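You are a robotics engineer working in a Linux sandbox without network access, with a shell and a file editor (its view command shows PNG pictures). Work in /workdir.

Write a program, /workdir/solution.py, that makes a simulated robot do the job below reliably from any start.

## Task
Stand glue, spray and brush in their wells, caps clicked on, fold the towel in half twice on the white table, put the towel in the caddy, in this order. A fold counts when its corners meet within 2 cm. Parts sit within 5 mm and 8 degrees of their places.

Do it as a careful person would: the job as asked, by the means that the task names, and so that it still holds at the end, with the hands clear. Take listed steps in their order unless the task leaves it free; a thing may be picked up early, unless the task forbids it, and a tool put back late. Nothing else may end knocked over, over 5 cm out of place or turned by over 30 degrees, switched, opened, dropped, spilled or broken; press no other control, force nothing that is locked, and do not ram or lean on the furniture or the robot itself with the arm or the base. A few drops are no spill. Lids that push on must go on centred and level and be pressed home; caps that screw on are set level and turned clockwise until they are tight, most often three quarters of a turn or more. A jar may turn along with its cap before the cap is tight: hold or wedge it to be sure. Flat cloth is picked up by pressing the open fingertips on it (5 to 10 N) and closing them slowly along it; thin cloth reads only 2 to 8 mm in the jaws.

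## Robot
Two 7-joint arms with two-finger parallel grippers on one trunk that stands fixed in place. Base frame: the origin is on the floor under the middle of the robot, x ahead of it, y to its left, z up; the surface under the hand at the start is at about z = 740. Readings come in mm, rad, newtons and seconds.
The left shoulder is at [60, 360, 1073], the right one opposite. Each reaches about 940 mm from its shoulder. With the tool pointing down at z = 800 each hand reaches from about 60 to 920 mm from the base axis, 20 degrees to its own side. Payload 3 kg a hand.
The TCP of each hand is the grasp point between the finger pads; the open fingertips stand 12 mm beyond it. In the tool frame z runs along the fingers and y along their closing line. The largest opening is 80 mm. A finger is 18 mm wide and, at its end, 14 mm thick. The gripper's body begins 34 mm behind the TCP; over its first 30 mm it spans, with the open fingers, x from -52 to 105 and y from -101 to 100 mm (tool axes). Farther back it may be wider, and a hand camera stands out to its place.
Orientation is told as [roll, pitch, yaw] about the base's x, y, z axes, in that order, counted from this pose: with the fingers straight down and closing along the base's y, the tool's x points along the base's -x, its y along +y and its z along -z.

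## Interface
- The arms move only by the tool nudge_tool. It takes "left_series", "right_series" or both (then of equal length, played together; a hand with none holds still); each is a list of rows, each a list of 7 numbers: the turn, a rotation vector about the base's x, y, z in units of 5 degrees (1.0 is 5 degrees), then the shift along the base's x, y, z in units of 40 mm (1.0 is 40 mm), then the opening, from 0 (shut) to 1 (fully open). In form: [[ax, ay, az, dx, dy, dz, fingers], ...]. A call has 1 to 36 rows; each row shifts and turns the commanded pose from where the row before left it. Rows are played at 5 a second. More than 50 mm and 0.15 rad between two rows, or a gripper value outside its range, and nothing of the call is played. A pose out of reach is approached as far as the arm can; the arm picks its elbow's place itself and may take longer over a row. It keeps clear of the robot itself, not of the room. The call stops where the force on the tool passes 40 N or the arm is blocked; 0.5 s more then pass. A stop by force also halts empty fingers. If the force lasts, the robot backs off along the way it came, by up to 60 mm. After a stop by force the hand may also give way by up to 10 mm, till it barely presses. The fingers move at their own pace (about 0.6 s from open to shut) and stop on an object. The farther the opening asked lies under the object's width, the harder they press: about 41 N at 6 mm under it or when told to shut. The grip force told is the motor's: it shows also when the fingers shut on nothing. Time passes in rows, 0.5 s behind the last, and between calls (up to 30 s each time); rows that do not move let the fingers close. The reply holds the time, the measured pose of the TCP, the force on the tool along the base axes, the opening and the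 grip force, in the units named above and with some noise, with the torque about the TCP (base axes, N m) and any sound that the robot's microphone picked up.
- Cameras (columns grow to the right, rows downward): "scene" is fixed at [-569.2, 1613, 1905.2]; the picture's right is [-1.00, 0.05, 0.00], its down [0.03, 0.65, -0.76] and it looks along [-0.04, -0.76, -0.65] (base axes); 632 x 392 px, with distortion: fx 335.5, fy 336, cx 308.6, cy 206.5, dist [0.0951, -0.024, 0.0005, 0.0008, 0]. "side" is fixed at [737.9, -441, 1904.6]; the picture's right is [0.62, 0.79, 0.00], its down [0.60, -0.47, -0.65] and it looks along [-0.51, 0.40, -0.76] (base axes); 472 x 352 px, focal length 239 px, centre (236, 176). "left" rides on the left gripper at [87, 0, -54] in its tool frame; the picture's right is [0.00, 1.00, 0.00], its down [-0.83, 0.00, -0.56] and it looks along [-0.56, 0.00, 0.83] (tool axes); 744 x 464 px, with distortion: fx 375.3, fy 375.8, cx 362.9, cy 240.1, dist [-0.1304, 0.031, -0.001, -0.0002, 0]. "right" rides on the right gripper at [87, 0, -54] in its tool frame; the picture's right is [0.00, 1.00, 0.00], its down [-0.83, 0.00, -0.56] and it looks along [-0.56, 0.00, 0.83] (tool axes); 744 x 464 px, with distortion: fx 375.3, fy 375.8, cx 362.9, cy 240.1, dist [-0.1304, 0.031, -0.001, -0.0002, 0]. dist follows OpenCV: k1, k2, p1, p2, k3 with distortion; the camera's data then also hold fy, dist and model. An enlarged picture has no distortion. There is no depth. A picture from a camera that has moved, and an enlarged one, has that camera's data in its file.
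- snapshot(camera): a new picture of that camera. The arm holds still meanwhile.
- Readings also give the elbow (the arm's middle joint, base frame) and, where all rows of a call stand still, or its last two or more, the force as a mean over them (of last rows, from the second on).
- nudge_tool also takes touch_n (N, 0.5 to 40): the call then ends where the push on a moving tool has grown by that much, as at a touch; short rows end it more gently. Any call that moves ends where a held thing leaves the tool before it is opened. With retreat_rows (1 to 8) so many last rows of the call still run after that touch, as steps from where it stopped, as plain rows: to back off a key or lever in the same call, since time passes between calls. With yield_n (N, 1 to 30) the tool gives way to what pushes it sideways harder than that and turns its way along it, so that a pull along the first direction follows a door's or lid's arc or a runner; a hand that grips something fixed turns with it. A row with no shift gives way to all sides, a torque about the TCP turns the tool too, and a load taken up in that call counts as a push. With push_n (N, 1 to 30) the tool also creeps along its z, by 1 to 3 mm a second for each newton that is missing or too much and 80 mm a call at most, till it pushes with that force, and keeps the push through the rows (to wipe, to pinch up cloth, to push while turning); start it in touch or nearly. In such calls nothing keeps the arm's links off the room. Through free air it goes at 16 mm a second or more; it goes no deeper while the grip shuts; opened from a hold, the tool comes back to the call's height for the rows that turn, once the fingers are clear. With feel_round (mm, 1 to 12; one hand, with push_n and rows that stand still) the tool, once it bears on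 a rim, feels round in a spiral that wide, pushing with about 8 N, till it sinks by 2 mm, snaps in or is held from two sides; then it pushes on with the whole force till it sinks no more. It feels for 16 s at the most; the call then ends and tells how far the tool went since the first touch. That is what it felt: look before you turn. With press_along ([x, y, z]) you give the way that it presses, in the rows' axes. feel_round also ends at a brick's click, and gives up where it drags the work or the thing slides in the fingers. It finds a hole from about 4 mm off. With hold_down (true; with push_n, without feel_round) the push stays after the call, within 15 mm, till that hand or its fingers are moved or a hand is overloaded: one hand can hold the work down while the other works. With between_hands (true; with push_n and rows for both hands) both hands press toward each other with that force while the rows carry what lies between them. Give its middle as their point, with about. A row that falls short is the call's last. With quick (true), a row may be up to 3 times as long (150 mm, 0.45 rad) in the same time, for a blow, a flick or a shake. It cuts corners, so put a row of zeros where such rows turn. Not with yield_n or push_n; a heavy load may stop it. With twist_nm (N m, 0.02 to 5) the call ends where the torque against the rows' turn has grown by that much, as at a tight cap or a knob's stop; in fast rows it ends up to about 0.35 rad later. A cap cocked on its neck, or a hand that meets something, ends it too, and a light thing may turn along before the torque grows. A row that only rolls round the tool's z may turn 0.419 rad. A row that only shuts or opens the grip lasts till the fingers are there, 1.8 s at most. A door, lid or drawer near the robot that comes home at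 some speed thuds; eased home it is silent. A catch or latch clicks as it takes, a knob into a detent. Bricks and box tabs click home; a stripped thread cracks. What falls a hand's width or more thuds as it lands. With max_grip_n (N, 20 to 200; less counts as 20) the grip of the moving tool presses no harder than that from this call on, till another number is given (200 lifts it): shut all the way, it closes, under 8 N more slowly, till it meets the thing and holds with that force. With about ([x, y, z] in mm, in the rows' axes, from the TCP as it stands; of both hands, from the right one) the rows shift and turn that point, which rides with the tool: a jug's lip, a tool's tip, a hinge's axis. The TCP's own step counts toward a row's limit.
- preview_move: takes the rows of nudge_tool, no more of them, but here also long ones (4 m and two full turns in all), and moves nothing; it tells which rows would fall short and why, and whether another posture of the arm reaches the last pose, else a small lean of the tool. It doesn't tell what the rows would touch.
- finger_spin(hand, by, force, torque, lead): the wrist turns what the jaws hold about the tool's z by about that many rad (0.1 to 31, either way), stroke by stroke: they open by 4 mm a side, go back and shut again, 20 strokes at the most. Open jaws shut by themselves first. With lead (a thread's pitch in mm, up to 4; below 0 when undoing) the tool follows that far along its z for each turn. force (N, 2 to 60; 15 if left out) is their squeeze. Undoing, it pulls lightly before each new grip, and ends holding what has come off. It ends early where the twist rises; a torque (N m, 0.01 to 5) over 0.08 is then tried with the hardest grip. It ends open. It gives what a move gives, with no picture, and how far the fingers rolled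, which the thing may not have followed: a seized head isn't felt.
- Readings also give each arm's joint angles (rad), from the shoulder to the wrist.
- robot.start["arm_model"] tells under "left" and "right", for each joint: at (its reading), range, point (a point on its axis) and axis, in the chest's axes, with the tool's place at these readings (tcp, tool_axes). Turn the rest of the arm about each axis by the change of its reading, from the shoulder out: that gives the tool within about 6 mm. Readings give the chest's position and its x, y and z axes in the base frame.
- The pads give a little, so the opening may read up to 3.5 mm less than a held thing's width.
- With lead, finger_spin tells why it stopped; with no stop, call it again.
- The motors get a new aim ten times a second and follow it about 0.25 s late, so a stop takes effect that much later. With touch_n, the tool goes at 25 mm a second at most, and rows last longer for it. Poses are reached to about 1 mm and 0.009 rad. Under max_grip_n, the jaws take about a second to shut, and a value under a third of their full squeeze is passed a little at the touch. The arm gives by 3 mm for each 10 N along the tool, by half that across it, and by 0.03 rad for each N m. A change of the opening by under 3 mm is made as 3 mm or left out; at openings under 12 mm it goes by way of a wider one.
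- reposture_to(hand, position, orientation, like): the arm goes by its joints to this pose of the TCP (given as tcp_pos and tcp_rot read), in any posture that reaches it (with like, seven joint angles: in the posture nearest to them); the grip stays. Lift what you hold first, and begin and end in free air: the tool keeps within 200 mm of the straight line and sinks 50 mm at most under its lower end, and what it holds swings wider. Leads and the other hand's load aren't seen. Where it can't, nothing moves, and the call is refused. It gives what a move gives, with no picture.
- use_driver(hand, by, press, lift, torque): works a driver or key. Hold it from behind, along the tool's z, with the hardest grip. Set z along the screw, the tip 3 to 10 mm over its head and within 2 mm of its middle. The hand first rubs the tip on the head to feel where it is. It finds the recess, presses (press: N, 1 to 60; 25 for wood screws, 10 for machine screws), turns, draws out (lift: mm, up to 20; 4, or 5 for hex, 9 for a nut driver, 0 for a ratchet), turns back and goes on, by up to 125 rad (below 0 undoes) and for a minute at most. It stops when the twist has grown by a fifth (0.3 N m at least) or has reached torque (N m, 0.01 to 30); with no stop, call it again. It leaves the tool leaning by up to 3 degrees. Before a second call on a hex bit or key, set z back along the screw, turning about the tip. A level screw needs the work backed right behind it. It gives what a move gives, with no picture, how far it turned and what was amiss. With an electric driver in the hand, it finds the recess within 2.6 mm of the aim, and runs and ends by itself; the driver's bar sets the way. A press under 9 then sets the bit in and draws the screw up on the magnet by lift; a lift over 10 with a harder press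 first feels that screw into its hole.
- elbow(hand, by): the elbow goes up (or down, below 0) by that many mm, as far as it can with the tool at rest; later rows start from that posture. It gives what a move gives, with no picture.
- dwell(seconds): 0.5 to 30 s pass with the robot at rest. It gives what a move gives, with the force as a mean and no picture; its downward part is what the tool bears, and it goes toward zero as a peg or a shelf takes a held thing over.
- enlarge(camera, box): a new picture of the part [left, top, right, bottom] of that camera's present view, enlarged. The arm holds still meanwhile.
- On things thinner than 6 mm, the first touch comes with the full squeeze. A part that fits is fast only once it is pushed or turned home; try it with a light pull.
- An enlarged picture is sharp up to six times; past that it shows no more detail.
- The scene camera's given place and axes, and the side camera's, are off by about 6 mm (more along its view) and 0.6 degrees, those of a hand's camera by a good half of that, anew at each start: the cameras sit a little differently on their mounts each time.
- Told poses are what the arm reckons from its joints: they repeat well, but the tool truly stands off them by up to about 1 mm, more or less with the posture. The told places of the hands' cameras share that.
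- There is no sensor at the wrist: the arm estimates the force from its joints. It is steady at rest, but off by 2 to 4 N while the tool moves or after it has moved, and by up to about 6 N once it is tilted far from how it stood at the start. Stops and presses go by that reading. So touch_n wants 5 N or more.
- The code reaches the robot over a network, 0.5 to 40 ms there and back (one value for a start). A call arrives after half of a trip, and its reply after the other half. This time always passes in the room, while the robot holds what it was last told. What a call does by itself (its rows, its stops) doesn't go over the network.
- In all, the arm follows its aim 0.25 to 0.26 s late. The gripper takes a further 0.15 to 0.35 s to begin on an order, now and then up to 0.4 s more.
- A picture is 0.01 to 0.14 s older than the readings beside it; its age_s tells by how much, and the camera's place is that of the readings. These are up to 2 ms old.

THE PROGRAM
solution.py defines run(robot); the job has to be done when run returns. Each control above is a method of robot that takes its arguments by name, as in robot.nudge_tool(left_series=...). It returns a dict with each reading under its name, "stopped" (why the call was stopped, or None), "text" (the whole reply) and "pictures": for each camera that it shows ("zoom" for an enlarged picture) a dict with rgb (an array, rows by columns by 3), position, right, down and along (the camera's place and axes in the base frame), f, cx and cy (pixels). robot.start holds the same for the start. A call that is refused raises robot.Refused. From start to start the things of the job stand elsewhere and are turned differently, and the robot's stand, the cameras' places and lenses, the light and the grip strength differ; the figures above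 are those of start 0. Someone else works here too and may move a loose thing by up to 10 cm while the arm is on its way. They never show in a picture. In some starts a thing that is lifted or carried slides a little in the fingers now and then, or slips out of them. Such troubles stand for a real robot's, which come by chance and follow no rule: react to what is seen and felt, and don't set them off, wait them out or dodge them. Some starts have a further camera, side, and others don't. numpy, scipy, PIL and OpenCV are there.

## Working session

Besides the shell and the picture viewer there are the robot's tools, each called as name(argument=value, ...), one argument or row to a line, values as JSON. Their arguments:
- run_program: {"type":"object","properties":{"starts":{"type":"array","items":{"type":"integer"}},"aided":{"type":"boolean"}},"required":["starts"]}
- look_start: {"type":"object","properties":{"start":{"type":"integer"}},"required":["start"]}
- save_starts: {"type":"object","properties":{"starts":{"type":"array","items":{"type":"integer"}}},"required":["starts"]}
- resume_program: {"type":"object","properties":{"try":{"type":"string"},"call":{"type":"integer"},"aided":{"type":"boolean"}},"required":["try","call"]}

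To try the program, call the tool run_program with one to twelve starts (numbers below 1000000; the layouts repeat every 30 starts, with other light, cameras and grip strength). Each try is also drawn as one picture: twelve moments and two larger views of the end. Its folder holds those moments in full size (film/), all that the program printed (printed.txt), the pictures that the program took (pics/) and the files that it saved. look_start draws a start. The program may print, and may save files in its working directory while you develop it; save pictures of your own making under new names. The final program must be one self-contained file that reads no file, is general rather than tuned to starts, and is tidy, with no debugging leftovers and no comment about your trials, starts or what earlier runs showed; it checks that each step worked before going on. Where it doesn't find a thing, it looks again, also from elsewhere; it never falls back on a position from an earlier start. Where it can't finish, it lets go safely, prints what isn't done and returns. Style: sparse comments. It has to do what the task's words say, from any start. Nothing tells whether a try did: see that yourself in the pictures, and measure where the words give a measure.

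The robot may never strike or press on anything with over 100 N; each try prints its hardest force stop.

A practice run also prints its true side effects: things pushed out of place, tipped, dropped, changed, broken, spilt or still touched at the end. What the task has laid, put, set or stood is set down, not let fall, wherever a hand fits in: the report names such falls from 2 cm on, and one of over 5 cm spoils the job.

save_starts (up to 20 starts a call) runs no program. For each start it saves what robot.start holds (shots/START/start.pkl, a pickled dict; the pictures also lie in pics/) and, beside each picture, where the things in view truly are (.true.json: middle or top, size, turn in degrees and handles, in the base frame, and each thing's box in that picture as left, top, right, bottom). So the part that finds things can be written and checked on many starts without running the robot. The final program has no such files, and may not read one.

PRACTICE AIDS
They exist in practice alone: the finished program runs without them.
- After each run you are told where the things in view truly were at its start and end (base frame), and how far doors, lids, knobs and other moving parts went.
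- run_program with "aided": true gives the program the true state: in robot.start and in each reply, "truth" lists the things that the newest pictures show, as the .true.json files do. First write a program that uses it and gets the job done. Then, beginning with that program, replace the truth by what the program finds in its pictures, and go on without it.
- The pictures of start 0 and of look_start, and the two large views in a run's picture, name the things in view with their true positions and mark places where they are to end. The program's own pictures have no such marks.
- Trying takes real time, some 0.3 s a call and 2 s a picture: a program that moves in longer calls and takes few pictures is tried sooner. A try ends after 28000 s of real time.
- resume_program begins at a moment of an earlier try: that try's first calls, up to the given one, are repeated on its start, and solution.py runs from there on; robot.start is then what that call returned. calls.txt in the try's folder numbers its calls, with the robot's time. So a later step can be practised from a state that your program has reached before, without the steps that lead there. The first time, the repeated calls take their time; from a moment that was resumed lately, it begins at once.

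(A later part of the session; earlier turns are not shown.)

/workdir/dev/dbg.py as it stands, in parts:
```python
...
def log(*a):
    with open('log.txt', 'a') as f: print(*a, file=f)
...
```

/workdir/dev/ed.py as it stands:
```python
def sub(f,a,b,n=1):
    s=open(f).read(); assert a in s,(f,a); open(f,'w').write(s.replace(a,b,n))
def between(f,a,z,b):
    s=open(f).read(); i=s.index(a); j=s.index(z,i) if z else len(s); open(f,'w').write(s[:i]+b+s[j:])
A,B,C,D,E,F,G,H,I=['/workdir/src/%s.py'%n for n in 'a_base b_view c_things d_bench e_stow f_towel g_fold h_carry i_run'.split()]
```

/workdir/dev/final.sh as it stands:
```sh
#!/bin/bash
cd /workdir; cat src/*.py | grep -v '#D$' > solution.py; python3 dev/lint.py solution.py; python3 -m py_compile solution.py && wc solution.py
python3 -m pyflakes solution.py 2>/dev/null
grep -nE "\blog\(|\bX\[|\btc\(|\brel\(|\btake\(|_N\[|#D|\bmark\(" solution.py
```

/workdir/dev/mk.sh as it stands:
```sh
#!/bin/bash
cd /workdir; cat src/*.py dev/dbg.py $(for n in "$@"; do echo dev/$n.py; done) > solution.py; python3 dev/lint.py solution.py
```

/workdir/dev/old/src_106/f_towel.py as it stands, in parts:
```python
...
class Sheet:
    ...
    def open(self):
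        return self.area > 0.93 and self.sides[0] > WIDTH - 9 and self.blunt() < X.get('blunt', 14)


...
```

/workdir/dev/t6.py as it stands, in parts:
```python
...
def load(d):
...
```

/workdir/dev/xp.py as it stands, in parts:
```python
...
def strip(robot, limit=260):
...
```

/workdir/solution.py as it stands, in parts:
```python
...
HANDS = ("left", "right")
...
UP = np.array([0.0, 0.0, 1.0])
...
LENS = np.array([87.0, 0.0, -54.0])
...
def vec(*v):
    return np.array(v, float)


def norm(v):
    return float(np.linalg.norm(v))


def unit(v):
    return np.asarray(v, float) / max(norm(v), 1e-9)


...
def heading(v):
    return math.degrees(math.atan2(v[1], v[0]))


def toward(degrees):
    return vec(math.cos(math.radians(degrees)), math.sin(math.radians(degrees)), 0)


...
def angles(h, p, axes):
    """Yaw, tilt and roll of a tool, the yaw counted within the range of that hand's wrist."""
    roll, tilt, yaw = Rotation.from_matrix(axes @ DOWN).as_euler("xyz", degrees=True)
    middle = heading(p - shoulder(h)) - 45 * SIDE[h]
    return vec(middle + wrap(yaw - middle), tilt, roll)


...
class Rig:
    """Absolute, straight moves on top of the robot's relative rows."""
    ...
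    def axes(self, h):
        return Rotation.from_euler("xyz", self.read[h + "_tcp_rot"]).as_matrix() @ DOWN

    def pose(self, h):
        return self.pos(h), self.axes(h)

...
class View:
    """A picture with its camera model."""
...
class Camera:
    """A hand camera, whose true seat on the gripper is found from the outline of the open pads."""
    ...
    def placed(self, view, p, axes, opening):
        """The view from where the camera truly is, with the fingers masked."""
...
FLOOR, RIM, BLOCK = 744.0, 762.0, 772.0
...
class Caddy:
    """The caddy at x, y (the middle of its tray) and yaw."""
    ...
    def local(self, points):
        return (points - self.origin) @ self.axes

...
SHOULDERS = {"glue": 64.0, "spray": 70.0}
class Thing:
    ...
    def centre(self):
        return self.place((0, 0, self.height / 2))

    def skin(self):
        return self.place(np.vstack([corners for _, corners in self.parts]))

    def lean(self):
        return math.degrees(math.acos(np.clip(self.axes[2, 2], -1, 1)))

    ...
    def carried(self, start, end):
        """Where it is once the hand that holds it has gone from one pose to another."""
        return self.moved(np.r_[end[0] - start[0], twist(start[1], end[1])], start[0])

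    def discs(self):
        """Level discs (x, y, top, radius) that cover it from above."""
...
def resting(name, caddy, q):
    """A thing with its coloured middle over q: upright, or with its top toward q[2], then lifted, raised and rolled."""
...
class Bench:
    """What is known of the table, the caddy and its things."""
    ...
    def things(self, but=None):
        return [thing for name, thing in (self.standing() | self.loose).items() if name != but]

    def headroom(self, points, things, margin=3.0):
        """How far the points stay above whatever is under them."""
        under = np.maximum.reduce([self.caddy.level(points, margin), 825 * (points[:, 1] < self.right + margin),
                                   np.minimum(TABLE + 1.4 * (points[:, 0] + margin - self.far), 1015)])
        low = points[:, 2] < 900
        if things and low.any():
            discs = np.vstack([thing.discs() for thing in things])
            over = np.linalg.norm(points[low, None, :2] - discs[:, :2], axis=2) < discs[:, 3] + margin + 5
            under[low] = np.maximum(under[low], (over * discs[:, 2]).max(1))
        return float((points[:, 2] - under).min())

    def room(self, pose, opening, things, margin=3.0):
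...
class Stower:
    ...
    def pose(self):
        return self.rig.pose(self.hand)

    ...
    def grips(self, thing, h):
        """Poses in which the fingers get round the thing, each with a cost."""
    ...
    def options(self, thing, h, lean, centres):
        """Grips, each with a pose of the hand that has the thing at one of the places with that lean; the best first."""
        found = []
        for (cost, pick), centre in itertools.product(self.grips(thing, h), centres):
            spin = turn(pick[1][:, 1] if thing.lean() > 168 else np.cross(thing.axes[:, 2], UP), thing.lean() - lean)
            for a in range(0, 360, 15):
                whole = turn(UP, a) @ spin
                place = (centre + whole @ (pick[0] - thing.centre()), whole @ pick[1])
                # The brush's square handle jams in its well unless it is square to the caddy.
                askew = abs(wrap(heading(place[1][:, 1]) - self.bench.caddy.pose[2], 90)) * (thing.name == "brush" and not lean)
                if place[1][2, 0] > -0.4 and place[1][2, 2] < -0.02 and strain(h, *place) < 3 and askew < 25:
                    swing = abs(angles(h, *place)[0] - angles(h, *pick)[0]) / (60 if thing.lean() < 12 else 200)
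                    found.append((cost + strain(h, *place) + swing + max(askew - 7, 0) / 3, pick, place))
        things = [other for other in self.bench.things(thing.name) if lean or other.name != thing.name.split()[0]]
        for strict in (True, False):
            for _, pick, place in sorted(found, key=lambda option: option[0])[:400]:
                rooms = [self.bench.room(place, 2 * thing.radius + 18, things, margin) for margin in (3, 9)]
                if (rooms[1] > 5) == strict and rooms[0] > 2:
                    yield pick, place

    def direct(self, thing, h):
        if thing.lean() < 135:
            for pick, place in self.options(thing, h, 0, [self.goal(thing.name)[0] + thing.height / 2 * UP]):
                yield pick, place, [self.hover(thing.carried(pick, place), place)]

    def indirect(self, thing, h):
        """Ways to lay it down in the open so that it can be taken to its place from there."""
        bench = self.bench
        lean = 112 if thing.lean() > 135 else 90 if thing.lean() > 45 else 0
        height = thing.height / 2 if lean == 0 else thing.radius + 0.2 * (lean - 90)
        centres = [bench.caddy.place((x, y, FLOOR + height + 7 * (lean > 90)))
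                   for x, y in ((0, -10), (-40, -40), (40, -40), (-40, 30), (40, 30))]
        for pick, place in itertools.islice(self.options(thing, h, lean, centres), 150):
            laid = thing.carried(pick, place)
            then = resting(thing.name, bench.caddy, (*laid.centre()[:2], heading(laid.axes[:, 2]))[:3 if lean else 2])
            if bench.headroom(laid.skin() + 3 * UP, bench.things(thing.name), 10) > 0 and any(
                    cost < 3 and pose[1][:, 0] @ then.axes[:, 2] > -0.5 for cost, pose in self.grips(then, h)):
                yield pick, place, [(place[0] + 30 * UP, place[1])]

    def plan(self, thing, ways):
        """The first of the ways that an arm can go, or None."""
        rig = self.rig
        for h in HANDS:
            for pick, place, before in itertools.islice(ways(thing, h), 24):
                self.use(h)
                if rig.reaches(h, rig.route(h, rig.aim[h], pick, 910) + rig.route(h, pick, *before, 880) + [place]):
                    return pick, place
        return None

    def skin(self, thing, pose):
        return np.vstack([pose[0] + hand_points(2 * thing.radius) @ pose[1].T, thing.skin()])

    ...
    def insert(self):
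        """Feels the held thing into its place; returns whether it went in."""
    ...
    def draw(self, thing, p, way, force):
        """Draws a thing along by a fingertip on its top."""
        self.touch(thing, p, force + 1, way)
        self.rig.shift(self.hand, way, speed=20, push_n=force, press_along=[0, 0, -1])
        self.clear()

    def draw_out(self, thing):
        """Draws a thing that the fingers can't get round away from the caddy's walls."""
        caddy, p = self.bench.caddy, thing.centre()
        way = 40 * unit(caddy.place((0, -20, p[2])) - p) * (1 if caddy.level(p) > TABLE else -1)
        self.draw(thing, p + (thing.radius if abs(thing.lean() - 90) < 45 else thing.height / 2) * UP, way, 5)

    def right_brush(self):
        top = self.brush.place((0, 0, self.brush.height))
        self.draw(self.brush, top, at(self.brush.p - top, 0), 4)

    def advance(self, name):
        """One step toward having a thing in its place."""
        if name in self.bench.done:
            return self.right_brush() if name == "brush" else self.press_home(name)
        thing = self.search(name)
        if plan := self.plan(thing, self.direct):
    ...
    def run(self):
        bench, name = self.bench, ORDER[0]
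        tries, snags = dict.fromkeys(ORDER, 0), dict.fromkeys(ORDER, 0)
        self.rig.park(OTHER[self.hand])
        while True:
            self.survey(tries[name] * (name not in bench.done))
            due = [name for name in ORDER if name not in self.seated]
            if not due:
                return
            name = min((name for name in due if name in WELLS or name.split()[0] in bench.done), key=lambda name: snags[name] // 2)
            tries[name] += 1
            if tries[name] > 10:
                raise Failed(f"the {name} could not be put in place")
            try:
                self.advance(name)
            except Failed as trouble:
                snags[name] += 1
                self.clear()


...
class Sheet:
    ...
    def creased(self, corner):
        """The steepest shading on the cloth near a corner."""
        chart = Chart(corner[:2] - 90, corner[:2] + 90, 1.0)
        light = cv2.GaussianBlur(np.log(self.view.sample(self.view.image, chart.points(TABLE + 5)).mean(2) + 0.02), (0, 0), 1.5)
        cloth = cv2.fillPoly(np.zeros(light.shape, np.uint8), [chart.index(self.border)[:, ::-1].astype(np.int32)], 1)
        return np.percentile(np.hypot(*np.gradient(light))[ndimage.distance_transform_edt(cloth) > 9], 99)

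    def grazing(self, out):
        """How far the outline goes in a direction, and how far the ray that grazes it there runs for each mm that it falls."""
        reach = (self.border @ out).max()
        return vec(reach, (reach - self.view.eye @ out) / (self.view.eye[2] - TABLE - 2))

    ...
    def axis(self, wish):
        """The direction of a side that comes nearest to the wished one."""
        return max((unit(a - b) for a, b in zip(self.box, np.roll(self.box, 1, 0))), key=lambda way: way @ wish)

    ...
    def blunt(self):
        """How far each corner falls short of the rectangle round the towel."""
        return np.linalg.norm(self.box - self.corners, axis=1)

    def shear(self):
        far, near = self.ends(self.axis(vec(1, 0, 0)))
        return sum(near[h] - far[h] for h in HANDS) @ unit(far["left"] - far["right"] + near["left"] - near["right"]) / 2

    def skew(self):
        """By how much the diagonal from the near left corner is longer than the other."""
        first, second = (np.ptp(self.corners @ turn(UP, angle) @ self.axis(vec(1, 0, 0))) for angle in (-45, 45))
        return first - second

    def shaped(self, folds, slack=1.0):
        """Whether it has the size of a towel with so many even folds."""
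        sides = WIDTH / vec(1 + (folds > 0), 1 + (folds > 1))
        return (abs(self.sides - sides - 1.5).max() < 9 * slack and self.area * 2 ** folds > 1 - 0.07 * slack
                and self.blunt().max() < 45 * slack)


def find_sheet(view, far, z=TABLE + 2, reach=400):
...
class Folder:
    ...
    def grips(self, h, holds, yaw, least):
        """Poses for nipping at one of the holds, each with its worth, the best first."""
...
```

View /workdir/view/a101.png

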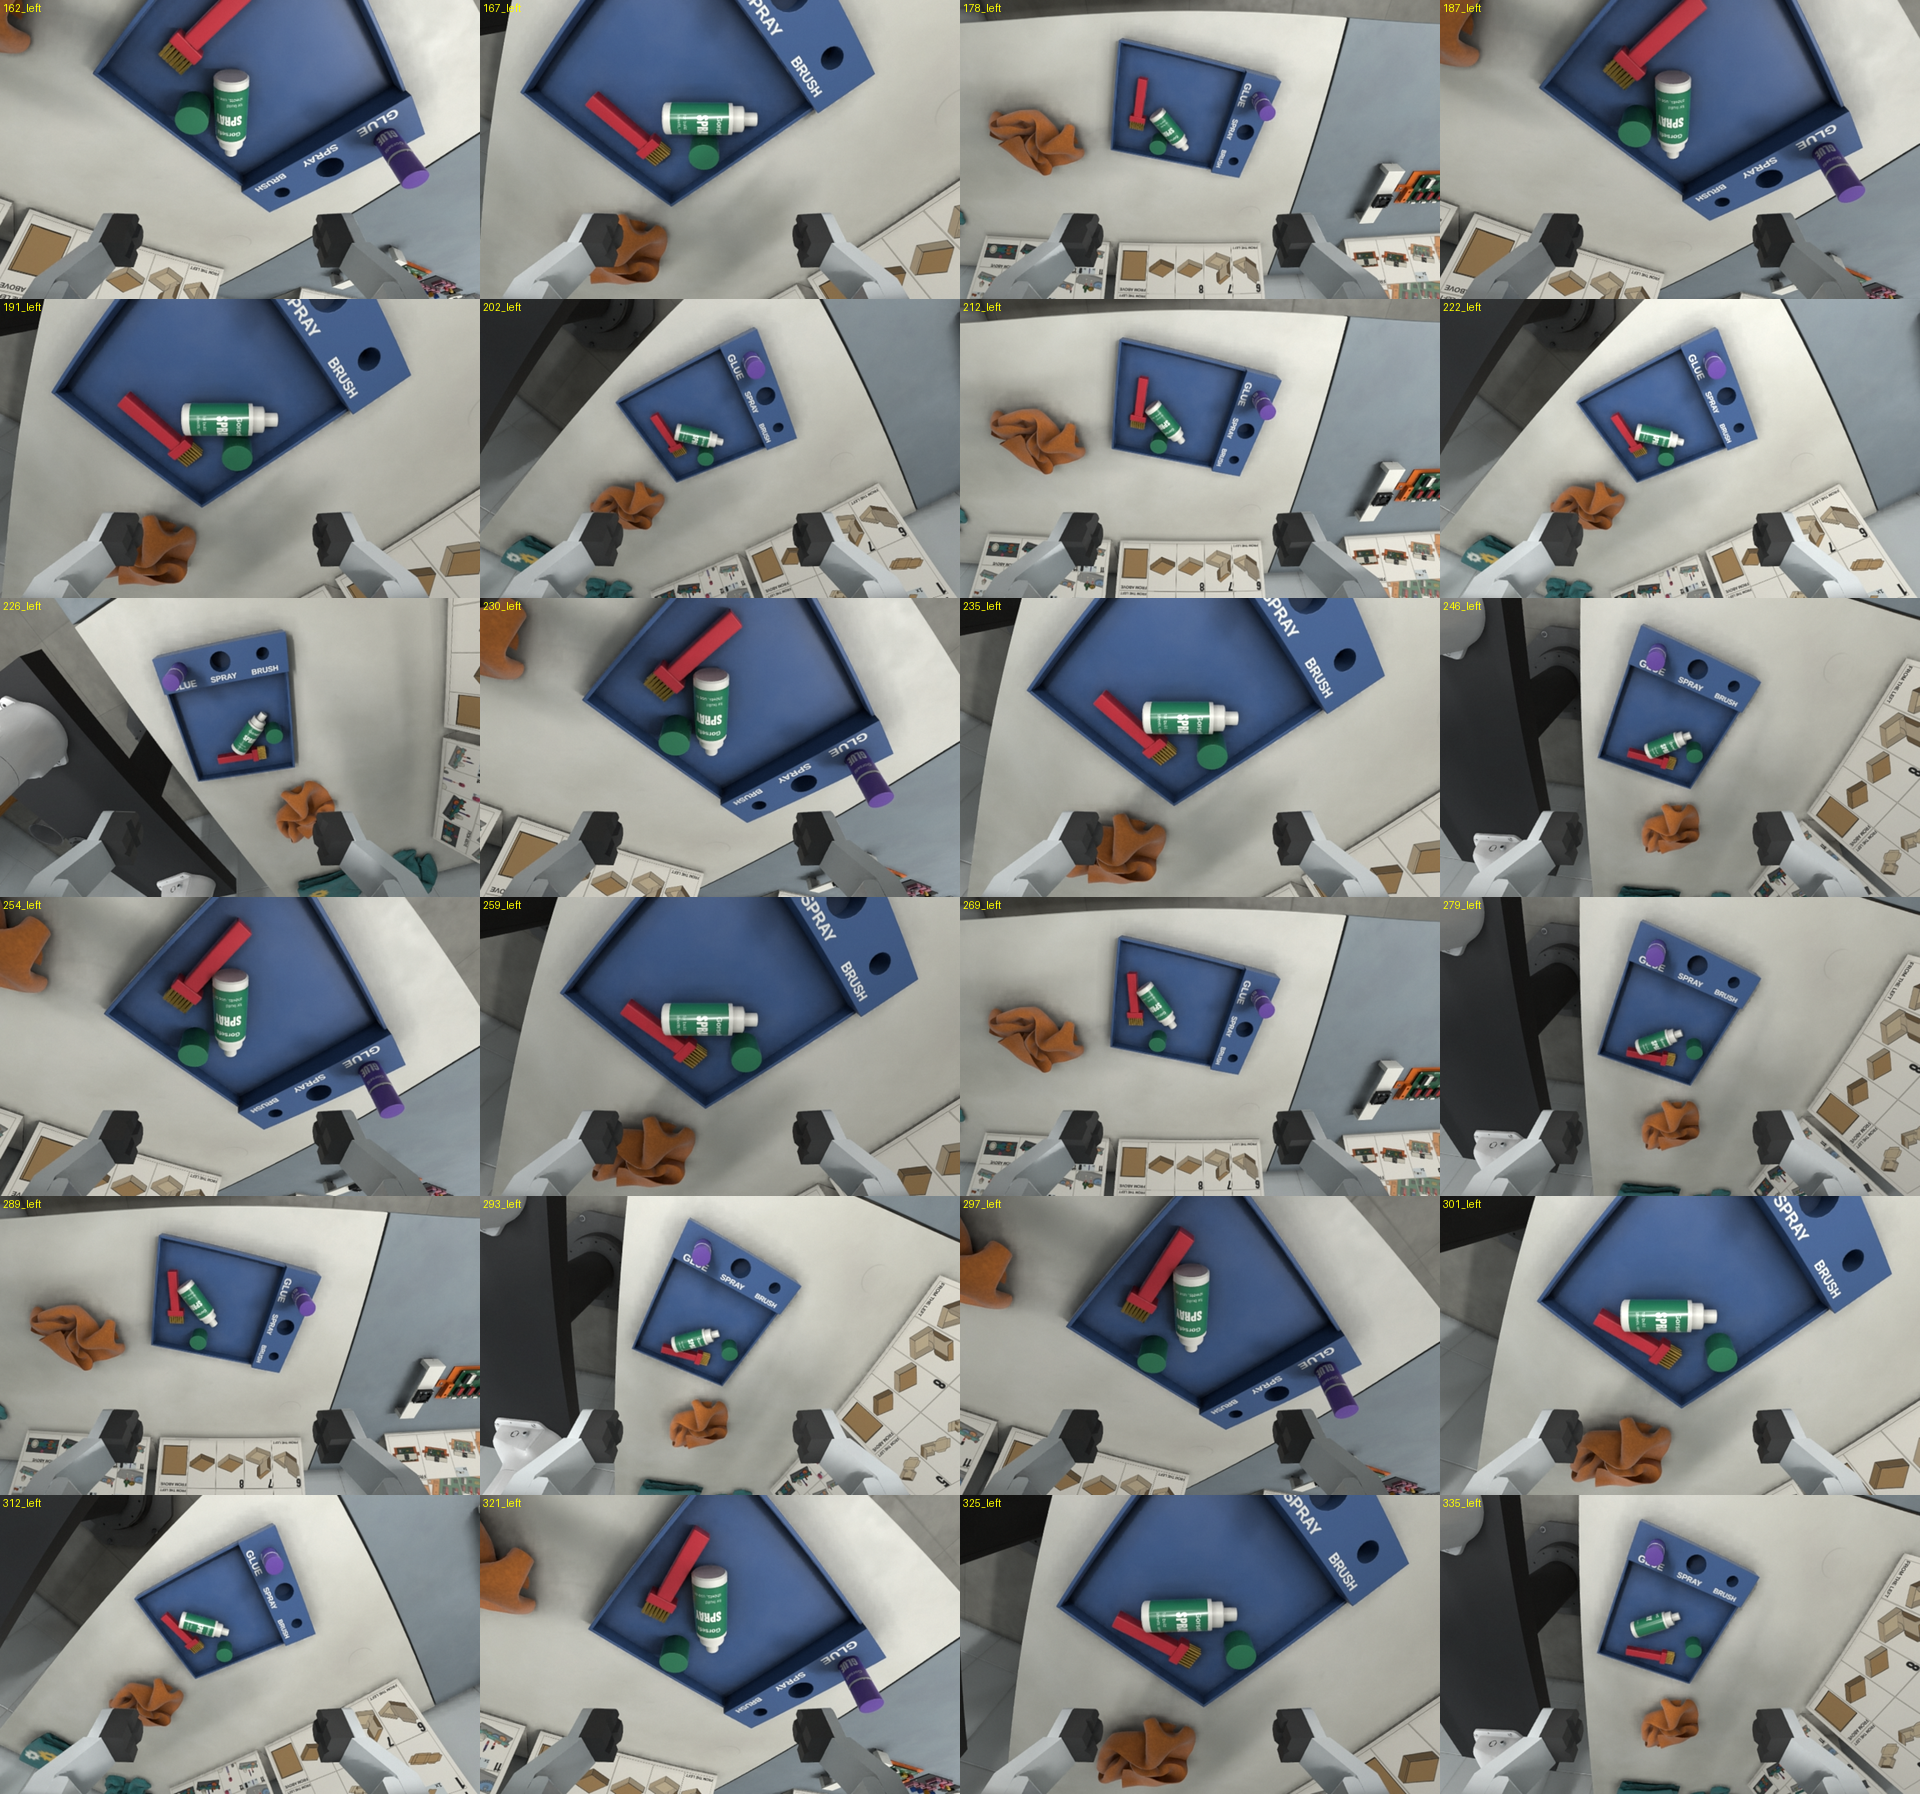

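```bash
cd /workdir && cat > /tmp/e.py <<'EOF'
exec(open('/workdir/dev/ed.py').read())
sub(D,'''    def headroom(self, points, things, margin=3.0):
        """How far the points stay above whatever is under them."""
''','''    def under(self, points, things, margin):
        """The height of whatever is under the points."""
''')
sub(D,'''        return float((points[:, 2] - under).min())
''','''        return under

    def headroom(self, points, things, margin=3.0):
        return float((points[:, 2] - self.under(points, things, margin)).min())
''')
between(E,'    def draw_out(self, thing):','    def right_brush','''    def draw_out(self, thing):
        """Draws a thing that the fingers can't get round to where there is more room; what is round and lies is rolled."""
        bench, lying, ground = self.bench, abs(thing.lean() - 90) < 45, thing.skin()[:, 2].min()

        def crowding(way):
            points = thing.discs()[:, :3] + 0.6 * way
            met = [bench.under(points, bench.things(thing.name), thing.radius + more) > ground + 4 for more in range(-6, 31, 6)]
            return np.mean(met) + norm(bench.caddy.local(points.mean(0))[:2]) / 2000

        turns = (90, -90) if lying and thing.name != "brush" else range(0, 360, 45)
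        way = min((40 * toward(heading(thing.axes[:, 2]) + a) for a in turns), key=crowding)
        log('NOTE draw out', thing.name, way.round())  #D
        self.draw(thing, thing.centre() + (thing.radius if lying else thing.height / 2) * UP, way, 5)

''')
between(E,'        for pick, place in itertools.islice(self.options(thing, h, lean, centres), 150):','    def plan(','''        found = []
        for pick, place in itertools.islice(self.options(thing, h, lean, centres), 250):
            laid = thing.carried(pick, place)
            then = resting(thing.name, bench.caddy, (*laid.centre()[:2], heading(laid.axes[:, 2]))[:3 if lean else 2])
            if bench.headroom(laid.skin() + 3 * UP, bench.things(thing.name), 10) > 0:
                cost = min((cost for cost, pose in self.grips(then, h) if pose[1][:, 0] @ then.axes[:, 2] > -0.5), default=9)
                if cost < 1.9:
                    yield pick, place, [(place[0] + 30 * UP, place[1])]
                elif cost < 3:
                    found.append((cost, pick, place))
        for _, pick, place in sorted(found, key=lambda option: option[0]):
            yield pick, place, [(place[0] + 30 * UP, place[1])]

''')
sub(E,"if tries[name] > 10:","if tries[name] > 16:")
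EOF
python3 /tmp/e.py; bash dev/final.sh | head -3; cat dev/an125.py | head -30; cat runs/125_start90/pics/$(ls runs/125_start90/pics | grep right.json | tail -1); sed -n 1,135p src/b_view.py
cat > /tmp/t1.py <<'EOF'
import sys,time; sys.path.insert(0,'/workdir')
from solution import *
b=Bench(None); b.near,b.far,b.right=346,926,-480; b.caddy=Caddy((468,179,-14)); b.done={'glue','glue cap','brush'}
s=Stower(b)
b.loose={'spray cap':resting('spray cap',b.caddy,(534,148))}
for hd in range(-180,180,30):
    t=resting('spray',b.caddy,(455,190,hd)); t0=time.time()
    d={h:list(itertools.islice(s.direct(t,h),3)) for h in HANDS}
    i=list(itertools.islice(s.indirect(t,'left'),3))
    print(hd,'direct',{h:[(angles(h,*p).round().tolist(),angles(h,*q).round().tolist()) for p,q,_ in v[:1]] for h,v in d.items()},'indirect',[(round(angles('left',*p)[0]),round(angles('left',*q)[0]),round(heading(t.carried(p,q).axes[:,2]))) for p,q,_ in i],round(time.time()-t0,1))
EOF
timeout 100 python3 /tmp/t1.py
```

```text
NO ATTR held setter 1015
  2179  13680 109638 solution.py
377:        light, normals = np.log(view.image.max(2) + 0.05), self.PADS[:, 3:]
import re, glob, sys, numpy as np
R=[]
for d in sorted(sum((glob.glob('runs/%s_*'%r) for r in sys.argv[1:]),[])):
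    own=None; rel={}; w=[]
    for l in open(d+'/log.txt'):
        if l.startswith('   own'): own=np.array(eval(re.search(r'\[\[.*?\]\]',l).group()),float)
        if l.startswith('ACT fold1'):
            c=own; o=np.argsort(-c[:,1]); nl,fl=sorted(o[:2],key=lambda k:c[k,0]); nr,fr=sorted(o[2:],key=lambda k:c[k,0]); idx=[nr,fr,fl,nl]; w=[]
        if l.startswith(('TAKE up ','TAKE again')): w.append(eval(re.findall(r'\[[-\d., ]+\]',l)[-2])[0])
        if l.startswith('REL '):
            rel[l.split()[1]]=np.array(eval(re.search(r'\[\[.*?\]\]',l).group()))[idx]
            if l.startswith('REL PACKET') and 'hang' in rel and len(w)<3:
                h,la,p=rel['hang'],rel['laid'],rel['PACKET']
                f=lambda v:' '.join('%3d'%x for x in v-np.median(v))
                R.append((idx[3]%2,len(w),'%-12s p%d %-11s hang z %s | laid x %s | end x %s  y %s  z %s'%(d[5:],idx[3]%2,w,f(h[:,2]),f(la[:,0]),f(p[:,0]),f(p[:,1]),p[:,2])))
for r in sorted(R): print(r[2])
{"position": [554.6, -203.9, 1240.0], "right": [-1.0, 0.0005, 0.0066], "down": [0.0015, 0.9876, 0.1573], "along": [-0.0064, 0.1574, -0.9875], "f": 375.3, "cx": 362.9, "cy": 240.1, "fy": 375.8, "dist": [-0.1304, 0.031, -0.001, -0.0002, 0], "model": "radial", "age_s": 0.107}

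# ---------------------------------------------------------------- pictures

class View:
    """A picture with its camera model."""

    def __init__(self, picture):
        self.rgb = np.ascontiguousarray(picture["rgb"][..., :3], dtype=np.uint8)
        self.eye = vec(*picture["position"])
        self.axes = Rotation.from_matrix(np.array([picture[k] for k in ("right", "down", "along")]).T).as_matrix()
        self.lens = np.array([[picture["f"], 0, picture["cx"]], [0, picture.get("fy", picture["f"]), picture["cy"]], [0, 0, 1]])
        self.dist = vec(*picture.get("dist", [0] * 5))
        self.open = np.ones(self.rgb.shape[:2], bool)
        self.image = balanced(self.rgb)
        self.tones = tones(self.image)

    def project(self, points):
        q = (np.asarray(points, float) - self.eye) @ self.axes
        depth = np.maximum(q[..., 2], 1e-3)
        x, y = np.clip(q[..., 0] / depth, -2, 2), np.clip(q[..., 1] / depth, -2, 2)
        k1, k2, p1, p2, k3 = self.dist
        r = x * x + y * y
        gain = 1 + r * (k1 + r * (k2 + r * k3))
        u = x * gain + 2 * p1 * x * y + p2 * (r + 2 * x * x)
        v = y * gain + p1 * (r + 2 * y * y) + 2 * p2 * x * y
        return np.stack([self.lens[0, 0] * u + self.lens[0, 2], self.lens[1, 1] * v + self.lens[1, 2]], -1)

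    def rays(self, pixels):
        pixels = np.asarray(pixels, float).reshape(-1, 1, 2)
        flat = cv2.undistortPointsIter(pixels, self.lens, self.dist, None, None, (cv2.TERM_CRITERIA_COUNT, 20, 0))
        return np.c_[flat.reshape(-1, 2), np.ones(len(flat))] @ self.axes.T

    def on_level(self, pixels, z):
        rays = self.rays(pixels)
        return self.eye + rays * ((z - self.eye[2]) / rays[:, 2:])

    def sample(self, image, points, outside=0):
        uv = self.project(points).astype(np.float32)
        return cv2.remap(image, uv[..., 0], uv[..., 1], cv2.INTER_LINEAR, borderValue=outside)

    def edges(self, pixels, normals, reach, hidden=None, rising=False):
        """The sharpest edge near each pixel along its normal, and whether there is one."""
        steps = np.arange(-reach - 2, reach + 2.01, 0.25)
        grid = (pixels[:, None] + normals[:, None] * steps[:, None]).astype(np.float32)
        profile = cv2.remap(np.sqrt(self.image), grid[..., 0], grid[..., 1], cv2.INTER_CUBIC)
        slope = 4 * ndimage.gaussian_filter1d(profile, 3, axis=1, order=1)[:, 8:-8]
        sharp = slope.sum(2) / 3 ** 0.5 if rising else np.linalg.norm(slope, axis=2)
        best = sharp.argmax(1)
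        clear = (self.open if hidden is None else self.open & ~hidden).astype(np.uint8)
        seen = cv2.remap(clear, grid[..., 0], grid[..., 1], cv2.INTER_NEAREST).all(1)
        found = seen & (best > 0) & (best < sharp.shape[1] - 1) & (sharp.max(1) > 0.025)
        return pixels + normals * steps[8:-8][best][:, None], found, seen


class Camera:
    """A hand camera, whose true seat on the gripper is found from the outline of the open pads."""

    PADS = np.array([(6.7, s * (40 + d), 11.4, 0, -1) for s in (-1, 1) for d in (2, 3.5, 5, 6.5, 8)]
                    + [(x, s * 40, z, -s, 0) for s in (-1, 1)
                       for x, z in ((-4.4, 11.4), (-5.6, 10.9), (-6.5, 10.2), (-7.1, 9.2), (-7.6, 8.1))])
    SPREAD = vec(2.2, 2.2, 4.2, 0.005, 0.005, 0.005)

    def __init__(self, view, p, axes):
        self.told = (view.eye - p) @ axes, axes.T @ view.axes
        self.error, self.pads, self.tuned = np.zeros(6), None, False

    def seat(self, view, error, p=np.zeros(3), axes=np.eye(3)):
        """Moves the view to where the camera is with that error, which counts in likely spreads."""
        (eye, own), error = self.told, error * self.SPREAD
        view.eye, view.axes = p + axes @ (eye + own @ error[:3]), axes @ own @ spun(error[3:])
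        return view

    def misfit(self, view, error, edges, found):
        return np.sum((self.seat(view, error).project(self.PADS[:, :3]) - edges) * self.PADS[:, 3:], 1)[found]

    def calibrate(self, view):
        light, normals = np.log(view.image.max(2) + 0.05), self.PADS[:, 3:]

        def pads(q):
            return self.seat(view, q).project(self.PADS[:, :3])

        def contrast(q):
            inner, outer = (ndimage.map_coordinates(light, (pads(q) + d * normals).T[::-1], order=1) for d in (-5, 5))
            return np.minimum(outer - inner, 0.5).sum() - 0.5 * np.sum(inner > -0.7) - 0.05 * q @ q

        q = max((0.8 * vec(*q, 0, 0, 0) for q in itertools.product(range(-5, 6), repeat=3)), key=contrast)
        for reach in (8, 4):
            seen = view.edges(pads(q), normals, reach, rising=True)[:2]
            q = least_squares(lambda z: np.r_[2 * np.arcsinh(self.misfit(view, z, *seen)), z], q).x
        if np.sum(abs(self.misfit(view, q, *seen)) < 0.8) >= 18:
            self.error, self.pads = q, seen

    def tune(self, views, caddy):
        """Fits the seat and the empty caddy's pose together to pictures from different sides."""
        guesses, z = [caddy.snapped(view)[0] for view in views], np.r_[self.error, caddy.pose]

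        def misfit(z):
            parts = [3 * self.misfit(views[0], z[:6], *self.pads)] if self.pads else []
            for view, (normals, edges, found, _) in zip(views, seen):
                self.seat(view, z[:6], *view.tool)
                parts.append(np.sum((view.project(Caddy(z[6:]).points(view)) - edges) * normals, 1)[found])
            return np.concatenate(parts)

        for reach in (5, 3, 2):
            seen = [guess.observe(view, reach, None) for guess, view in zip(guesses, views)]
            z = least_squares(lambda z: np.r_[misfit(z), 2 * z[:6]], z, loss="soft_l1", f_scale=0.2 * reach).x
            good, guesses = abs(misfit(z)) < 1.3, [Caddy(z[6:])] * len(views)
        log('  tune', good.sum(), len(good), (z[:6] * self.SPREAD * (1, 1, 1, 57, 57, 57)).round(2), z[6:].round(1))  #D
        if good.sum() > max(150 * len(views), 0.8 * len(good)):
            self.error, self.tuned = z[:6], True
        for view in views:
            self.seat(view, self.error, *view.tool)

    def placed(self, view, p, axes, opening):
        """The view from where the camera truly is, with the fingers masked."""
        if opening > FULL - 1 and not (self.pads or self.tuned):
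            self.calibrate(view)
        view.tool = p, axes
        self.seat(view, self.error, p, axes)
        half = max(opening / 2 - 2.5, 0)
        (left, v), (right, _) = view.project(p + np.array([[11, -half, 13], [11, half, 13]]) @ axes.T).astype(int)
        view.open[max(v - 4, 0):, :left + 1] = view.open[max(v - 4, 0):, right:] = False
        return view


class Chart:
    """A level grid on the table: rows run along x, columns along y."""

    def __init__(self, low, high, cell):
        self.low, self.cell = vec(*low[:2]), cell
        self.x, self.y = np.meshgrid(np.arange(low[0], high[0], cell), np.arange(low[1], high[1], cell), indexing="ij")

    def points(self, z):
        return np.dstack([self.x, self.y, np.full(self.x.shape, z)])
-180 direct {'left': [], 'right': []} indirect [(0, -45, 135), (0, -60, 120), (0, -30, 150)] 5.3
-150 direct {'left': [], 'right': []} indirect [(30, -45, 135), (30, -60, 120), (30, -30, 150)] 5.3
-120 direct {'left': [], 'right': []} indirect [(60, -45, 135), (60, -60, 120), (60, -30, 150)] 5.5
-90 direct {'left': [], 'right': []} indirect [(-90, -120, -120), (-90, -120, -120), (-90, -120, -120)] 7.7
-60 direct {'left': [], 'right': []} indirect [(-60, -120, -120), (-60, -120, -120), (-60, -120, -120)] 10.7
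-30 direct {'left': [], 'right': []} indirect [(-210, -45, 135), (-210, -60, 120), (-30, 30, 30)] 12.9
0 direct {'left': [], 'right': []} indirect [(-180, -45, 135), (-180, -60, 120), (-180, -45, 135)] 7.9
30 direct {'left': [], 'right': []} indirect [(30, 30, 30), (30, 30, 30), (30, 45, 45)] 10.3
60 direct {'left': [], 'right': []} indirect [(60, 30, 30), (60, 30, 30), (60, 45, 45)] 11.2
90 direct {'left': [], 'right': []} indirect [(90, 30, 30), (90, 30, 30), (90, 45, 45)] 6.2
120 direct {'left': [], 'right': []} indirect [(-60, -45, 135), (-60, -60, 120), (-60, -30, 150)] 2.4
150 direct {'left': [], 'right': []} indirect [(-30, -45, 135), (-30, -60, 120), (-30, -30, 150)] 5.0
```

```bash
cd /workdir && cat > /tmp/e.py <<'EOF'
exec(open('/workdir/dev/ed.py').read())
between(E,'    def indirect(self, thing, h):','    def plan(','''    def aside(self, thing, h, lean):
        """Ways to put it down in the open with that lean so that it can be gripped well there."""
        bench, awkward = self.bench, []
        height = thing.height / 2 if lean == 0 else thing.radius + 0.2 * (lean - 90)
        centres = [bench.caddy.place((x, y, FLOOR + height + 7 * (lean > 90)))
                   for x, y in ((0, -10), (-40, -40), (40, -40), (-40, 30), (40, 30))]
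        for pick, place in itertools.islice(self.options(thing, h, lean, centres), 200):
            laid, way = thing.carried(pick, place), (pick, place, [(place[0] + 30 * UP, place[1])])
            then = resting(thing.name, bench.caddy, (*laid.centre()[:2], heading(laid.axes[:, 2]))[:3 if lean else 2])
            if bench.headroom(laid.skin() + 3 * UP, bench.things(thing.name), 10) > 0:
                cost = min((cost for cost, pose in self.grips(then, h) if pose[1][:, 0] @ then.axes[:, 2] > -0.5), default=9)
                if cost < 1.9:
                    yield way
                elif cost < 3:
                    awkward.append(way)
        yield from awkward

    def indirect(self, thing, h):
        """Ways to stand a fallen bottle up in the tray, or else to put the thing down in a better pose."""
        if thing.name in SHOULDERS and 45 < thing.lean() < 135:
            yield from itertools.islice(self.aside(thing, h, 0), 10)
        yield from self.aside(thing, h, 112 if thing.lean() > 135 else 90 if thing.lean() > 45 else 0)

''')
sub(E,"snags[name] // 2","snags[name] // 3")
EOF
python3 /tmp/e.py; bash dev/final.sh | head -2; cp solution.py /tmp/sol126.py
cat > /tmp/t1.py <<'EOF'
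import sys,time; sys.path.insert(0,'/tmp')
from sol126 import *
b=Bench(None); b.near,b.far,b.right=346,926,-480; b.caddy=Caddy((468,179,-14)); b.done={'glue','glue cap','brush'}
s=Stower(b)
b.loose={'spray cap':resting('spray cap',b.caddy,(534,148))}
for hd in (135,45):
    t=resting('spray',b.caddy,(455,190,hd)); t0=time.time()
    i=list(itertools.islice(s.indirect(t,'left'),3))
    print(hd,'indirect',[(angles('left',*p).round(),angles('left',*q).round(),q[0].round(),round(t.carried(p,q).lean())) for p,q,_ in i],round(time.time()-t0,1))
t=resting('spray',b.caddy,(455,190)); print(len(list(itertools.islice(s.direct(t,'left'),3))))
EOF
timeout 25 python3 /tmp/t1.py
cat > dev/an126.py <<'EOF'
import sys,glob,json,os; sys.path.insert(0,'/tmp')
from sol126 import *
cv2.setNumThreads(1)
OWN=Rotation.from_matrix(np.array([[0,1,0],[-0.83,0,-0.56],[-0.56,0,0.83]]).T).as_matrix()
for d in sys.argv[1:]:
    out=open('/tmp/an_%s.txt'%os.path.basename(d),'w'); cam=None; sheet=None
    times=[l.split()[1] for l in open(d+'/calls.txt') if l.strip().endswith('snapshot')]
    for k,f in enumerate(sorted((f for f in glob.glob(d+'/pics/*.json') if '/000_' not in f),key=lambda f:int(os.path.basename(f).split('_')[0]))):
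        if 'right' not in f: continue
        j=json.load(open(f)); j['rgb']=cv2.imread(f[:-4]+'png')[...,::-1]; v=View(j)
        axes=v.axes@OWN.T; p=v.eye-axes@LENS
        cam=cam or Camera(v,p,axes); top=v.axes[2,2]<-0.95
        v=cam.placed(v,p,axes,80 if top or v.eye[2]<930 else 0)
        s=find_sheet(v,950,reach=400 if top else 520); n=os.path.basename(f)[:-11]+' t'+(times[k] if k<len(times) else '?')
        if not s: print(n,'none',file=out); continue
        if top:
            sheet=s; kind=''.join(str(q) for q in range(3) if s.shaped(q)) or '-'
            extra='skew %.1f shear %.1f'%(s.skew(),s.shear()) if kind=='0' else 'creased %.3f'%s.creased(min(s.box,key=lambda p:p@vec(1,-1,0))) if kind=='2' else ''
            print(n,'K'+kind,'area %.2f'%s.area,s.sides.round(1),'blunt %.0f'%s.blunt().max(),extra,file=out)
        elif sheet:
            way=sheet.axis(vec(1,0,0)); cs=[min(sheet.box,key=lambda p:p@vec(1,-1,0))] if v.eye[2]<930 else sorted(sheet.box,key=lambda p:p@way)[:2]
            ds=[unit(sum(np.sign((p-sheet.middle)@side)*side for side in (way,np.cross(UP,way)))) for p in cs]
            print(n,'   rise',[round(2+float(np.divide(*(s.grazing(q)-sheet.grazing(q)))),1) for q in ds],file=out)
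        out.flush()
EOF
(OMP_NUM_THREADS=1 nohup python3 dev/an126.py runs/125_start{90,96,93,94,99} >/tmp/an_a.log 2>&1 &); (OMP_NUM_THREADS=1 nohup python3 dev/an126.py runs/125_start{91,100,95,92,97,98} >/tmp/an_b.log 2>&1 &)
cat > dev/e66.py <<'EOF'

_direct = Stower.direct
def _d(self, thing, h):
    if thing.name == 'spray' and thing.lean() > 45: return iter(())
    return _direct(self, thing, h)
Stower.direct = _d
class Enough(Exception): pass
_adv = Stower.advance
_cnt = [0]
def _a(self, name):
    _cnt[0] += 1
    if 'spray' in self.bench.done or _cnt[0] > 6: raise Enough()
    return _adv(self, name)
Stower.advance = _a
def run(robot):
    rig = Rig(robot); b = Bench(rig); b.near, b.far, b.right = 346, 926, -480
    try: Stower(b).run()
    except Enough: pass
    except Exception:
        import traceback; log('CRASH', traceback.format_exc()[-900:])
EOF
bash dev/mk.sh e66; sed -n 44,62p runs/125_start101/calls.txt | awk '{printf "%s:%s:%s ", $1,$2,substr($4,1,4)}'; sleep 4; cat /tmp/an_a.log; head -5 /tmp/an_125_start90.txt
```

```text
NO ATTR held setter 1015
  2182  13708 109827 solution.py
135 indirect [(array([-45., -15.,   0.]), array([-90.,  75.,  -0.]), array([436., 218., 810.]), 0), (array([-45., -15.,   0.]), array([-90.,  75.,  -0.]), array([466., 169., 810.]), 0), (array([-45., -15.,   0.]), array([-105.,   75.,   -0.]), array([420., 150., 810.]), 0)] 0.7
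45 indirect [(array([-135.,   -2.,    0.]), array([-90.,  88.,   0.]), array([436., 218., 810.]), 0), (array([-135.,   -2.,    0.]), array([-105.,   88.,   -0.]), array([466., 169., 810.]), 0), (array([-135.,   -2.,    0.]), array([-105.,   88.,   -0.]), array([436., 218., 810.]), 0)] 2.0
3
UNDEFINED draw_sheet in look
UNDEFINED X in press
UNDEFINED niplog in nip
UNDEFINED X in nip
UNDEFINED mark in smooth
UNDEFINED mark in by_one
UNDEFINED mark in by_pair
UNDEFINED I in rise
UNDEFINED rel in fold
UNDEFINED mark in first_fold
UNDEFINED tc in first_fold
UNDEFINED pairlog in first_fold
UNDEFINED mark in second_fold
UNDEFINED tc in second_fold
UNDEFINED take in second_fold
UNDEFINED rel in second_fold
UNDEFINED draw_sheet in look
UNDEFINED rel in look
UNDEFINED rel in draw_in
NO ATTR held setter 1024
44:53.7:nudg 45:54.7:dwel 46:54.7:snap 47:58.4:prev 48:60.6:nudg 49:61.6:dwel 50:61.7:snap 51:62.8:nudg 52:65.2:nudg 53:66.9:nudg 54:67.9:dwel 55:67.9:snap 56:68.2:prev 57:69.8:nudg 58:71.0:nudg 59:71.7:nudg 60:71.7:prev 61:73.1:nudg 62:74.1:dwel 007 t6.7 K- area 0.17 [112.6 206.7] blunt 75 
199 t193.7 K- area 0.18 [113.6 210.9] blunt 65 
222 t231.1 K- area 0.54 [209.1 390.6] blunt 138 
243 t275.1 K- area 0.44 [215.4 413.7] blunt 195 
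266 t320.9 K0 area 0.98 [315.2 320.5] blunt 11 skew -17.8 shear -7.8
```

resume_program(
  try="125_start101",
  call=59,
  aided=false,
)

```text
start 101: the program ran to its end; ended at 189 s after 93 calls; force stops 0; side effects: none; picture: runs/126_start101/film.png
truly, at the start (base frame, mm): glue stick middle [541.0, 218.0, 786.0], turned -14.0 degrees; bed spray middle [423.0, 246.0, 792.0], turned -14.0 degrees; nozzle brush middle [452.0, 118.0, 752.0], turned 76.0 degrees; glue cap middle [408.0, 188.0, 757.0], turned -14.0 degrees; spray cap middle [527.0, 159.0, 760.0], turned -14.0 degrees; towel middle [515.0, -121.0, 764.0], its own corners [[472.0, -138.0, 741.0], [511.0, -221.0, 761.0], [498.0, -126.0, 786.0], [546.0, -33.0, 741.0]], 22% lying open; white table top [696.0, -134.0, 740.0], turned -90.0 degrees; caddy top [468.0, 179.0, 744.0], turned -14.0 degrees; caddy middle [475.0, 208.0, 756.0], turned -14.0 degrees
truly, at the end (base frame, mm): glue stick middle [434.0, 334.0, 786.0], turned -14.0 degrees; bed spray middle [502.0, 318.0, 792.0], turned 83.0 degrees; nozzle brush middle [452.0, 118.0, 752.0], turned 76.0 degrees; glue cap middle [408.0, 188.0, 757.0], turned -14.0 degrees; spray cap middle [534.0, 148.0, 760.0], turned -16.0 degrees; towel middle [515.0, -121.0, 764.0], its own corners [[472.0, -138.0, 741.0], [511.0, -221.0, 761.0], [498.0, -126.0, 786.0], [546.0, -33.0, 741.0]], 22% lying open; white table top [696.0, -134.0, 740.0], turned -90.0 degrees; caddy top [468.0, 179.0, 744.0], turned -14.0 degrees; caddy middle [475.0, 208.0, 756.0], turned -14.0 degrees; folded teal t-shirt middle [511.0, -591.0, 771.0], turned -89.0 degrees; folded teal t-shirt middle [519.0, -587.0, 750.0], turned -91.0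 degrees
```

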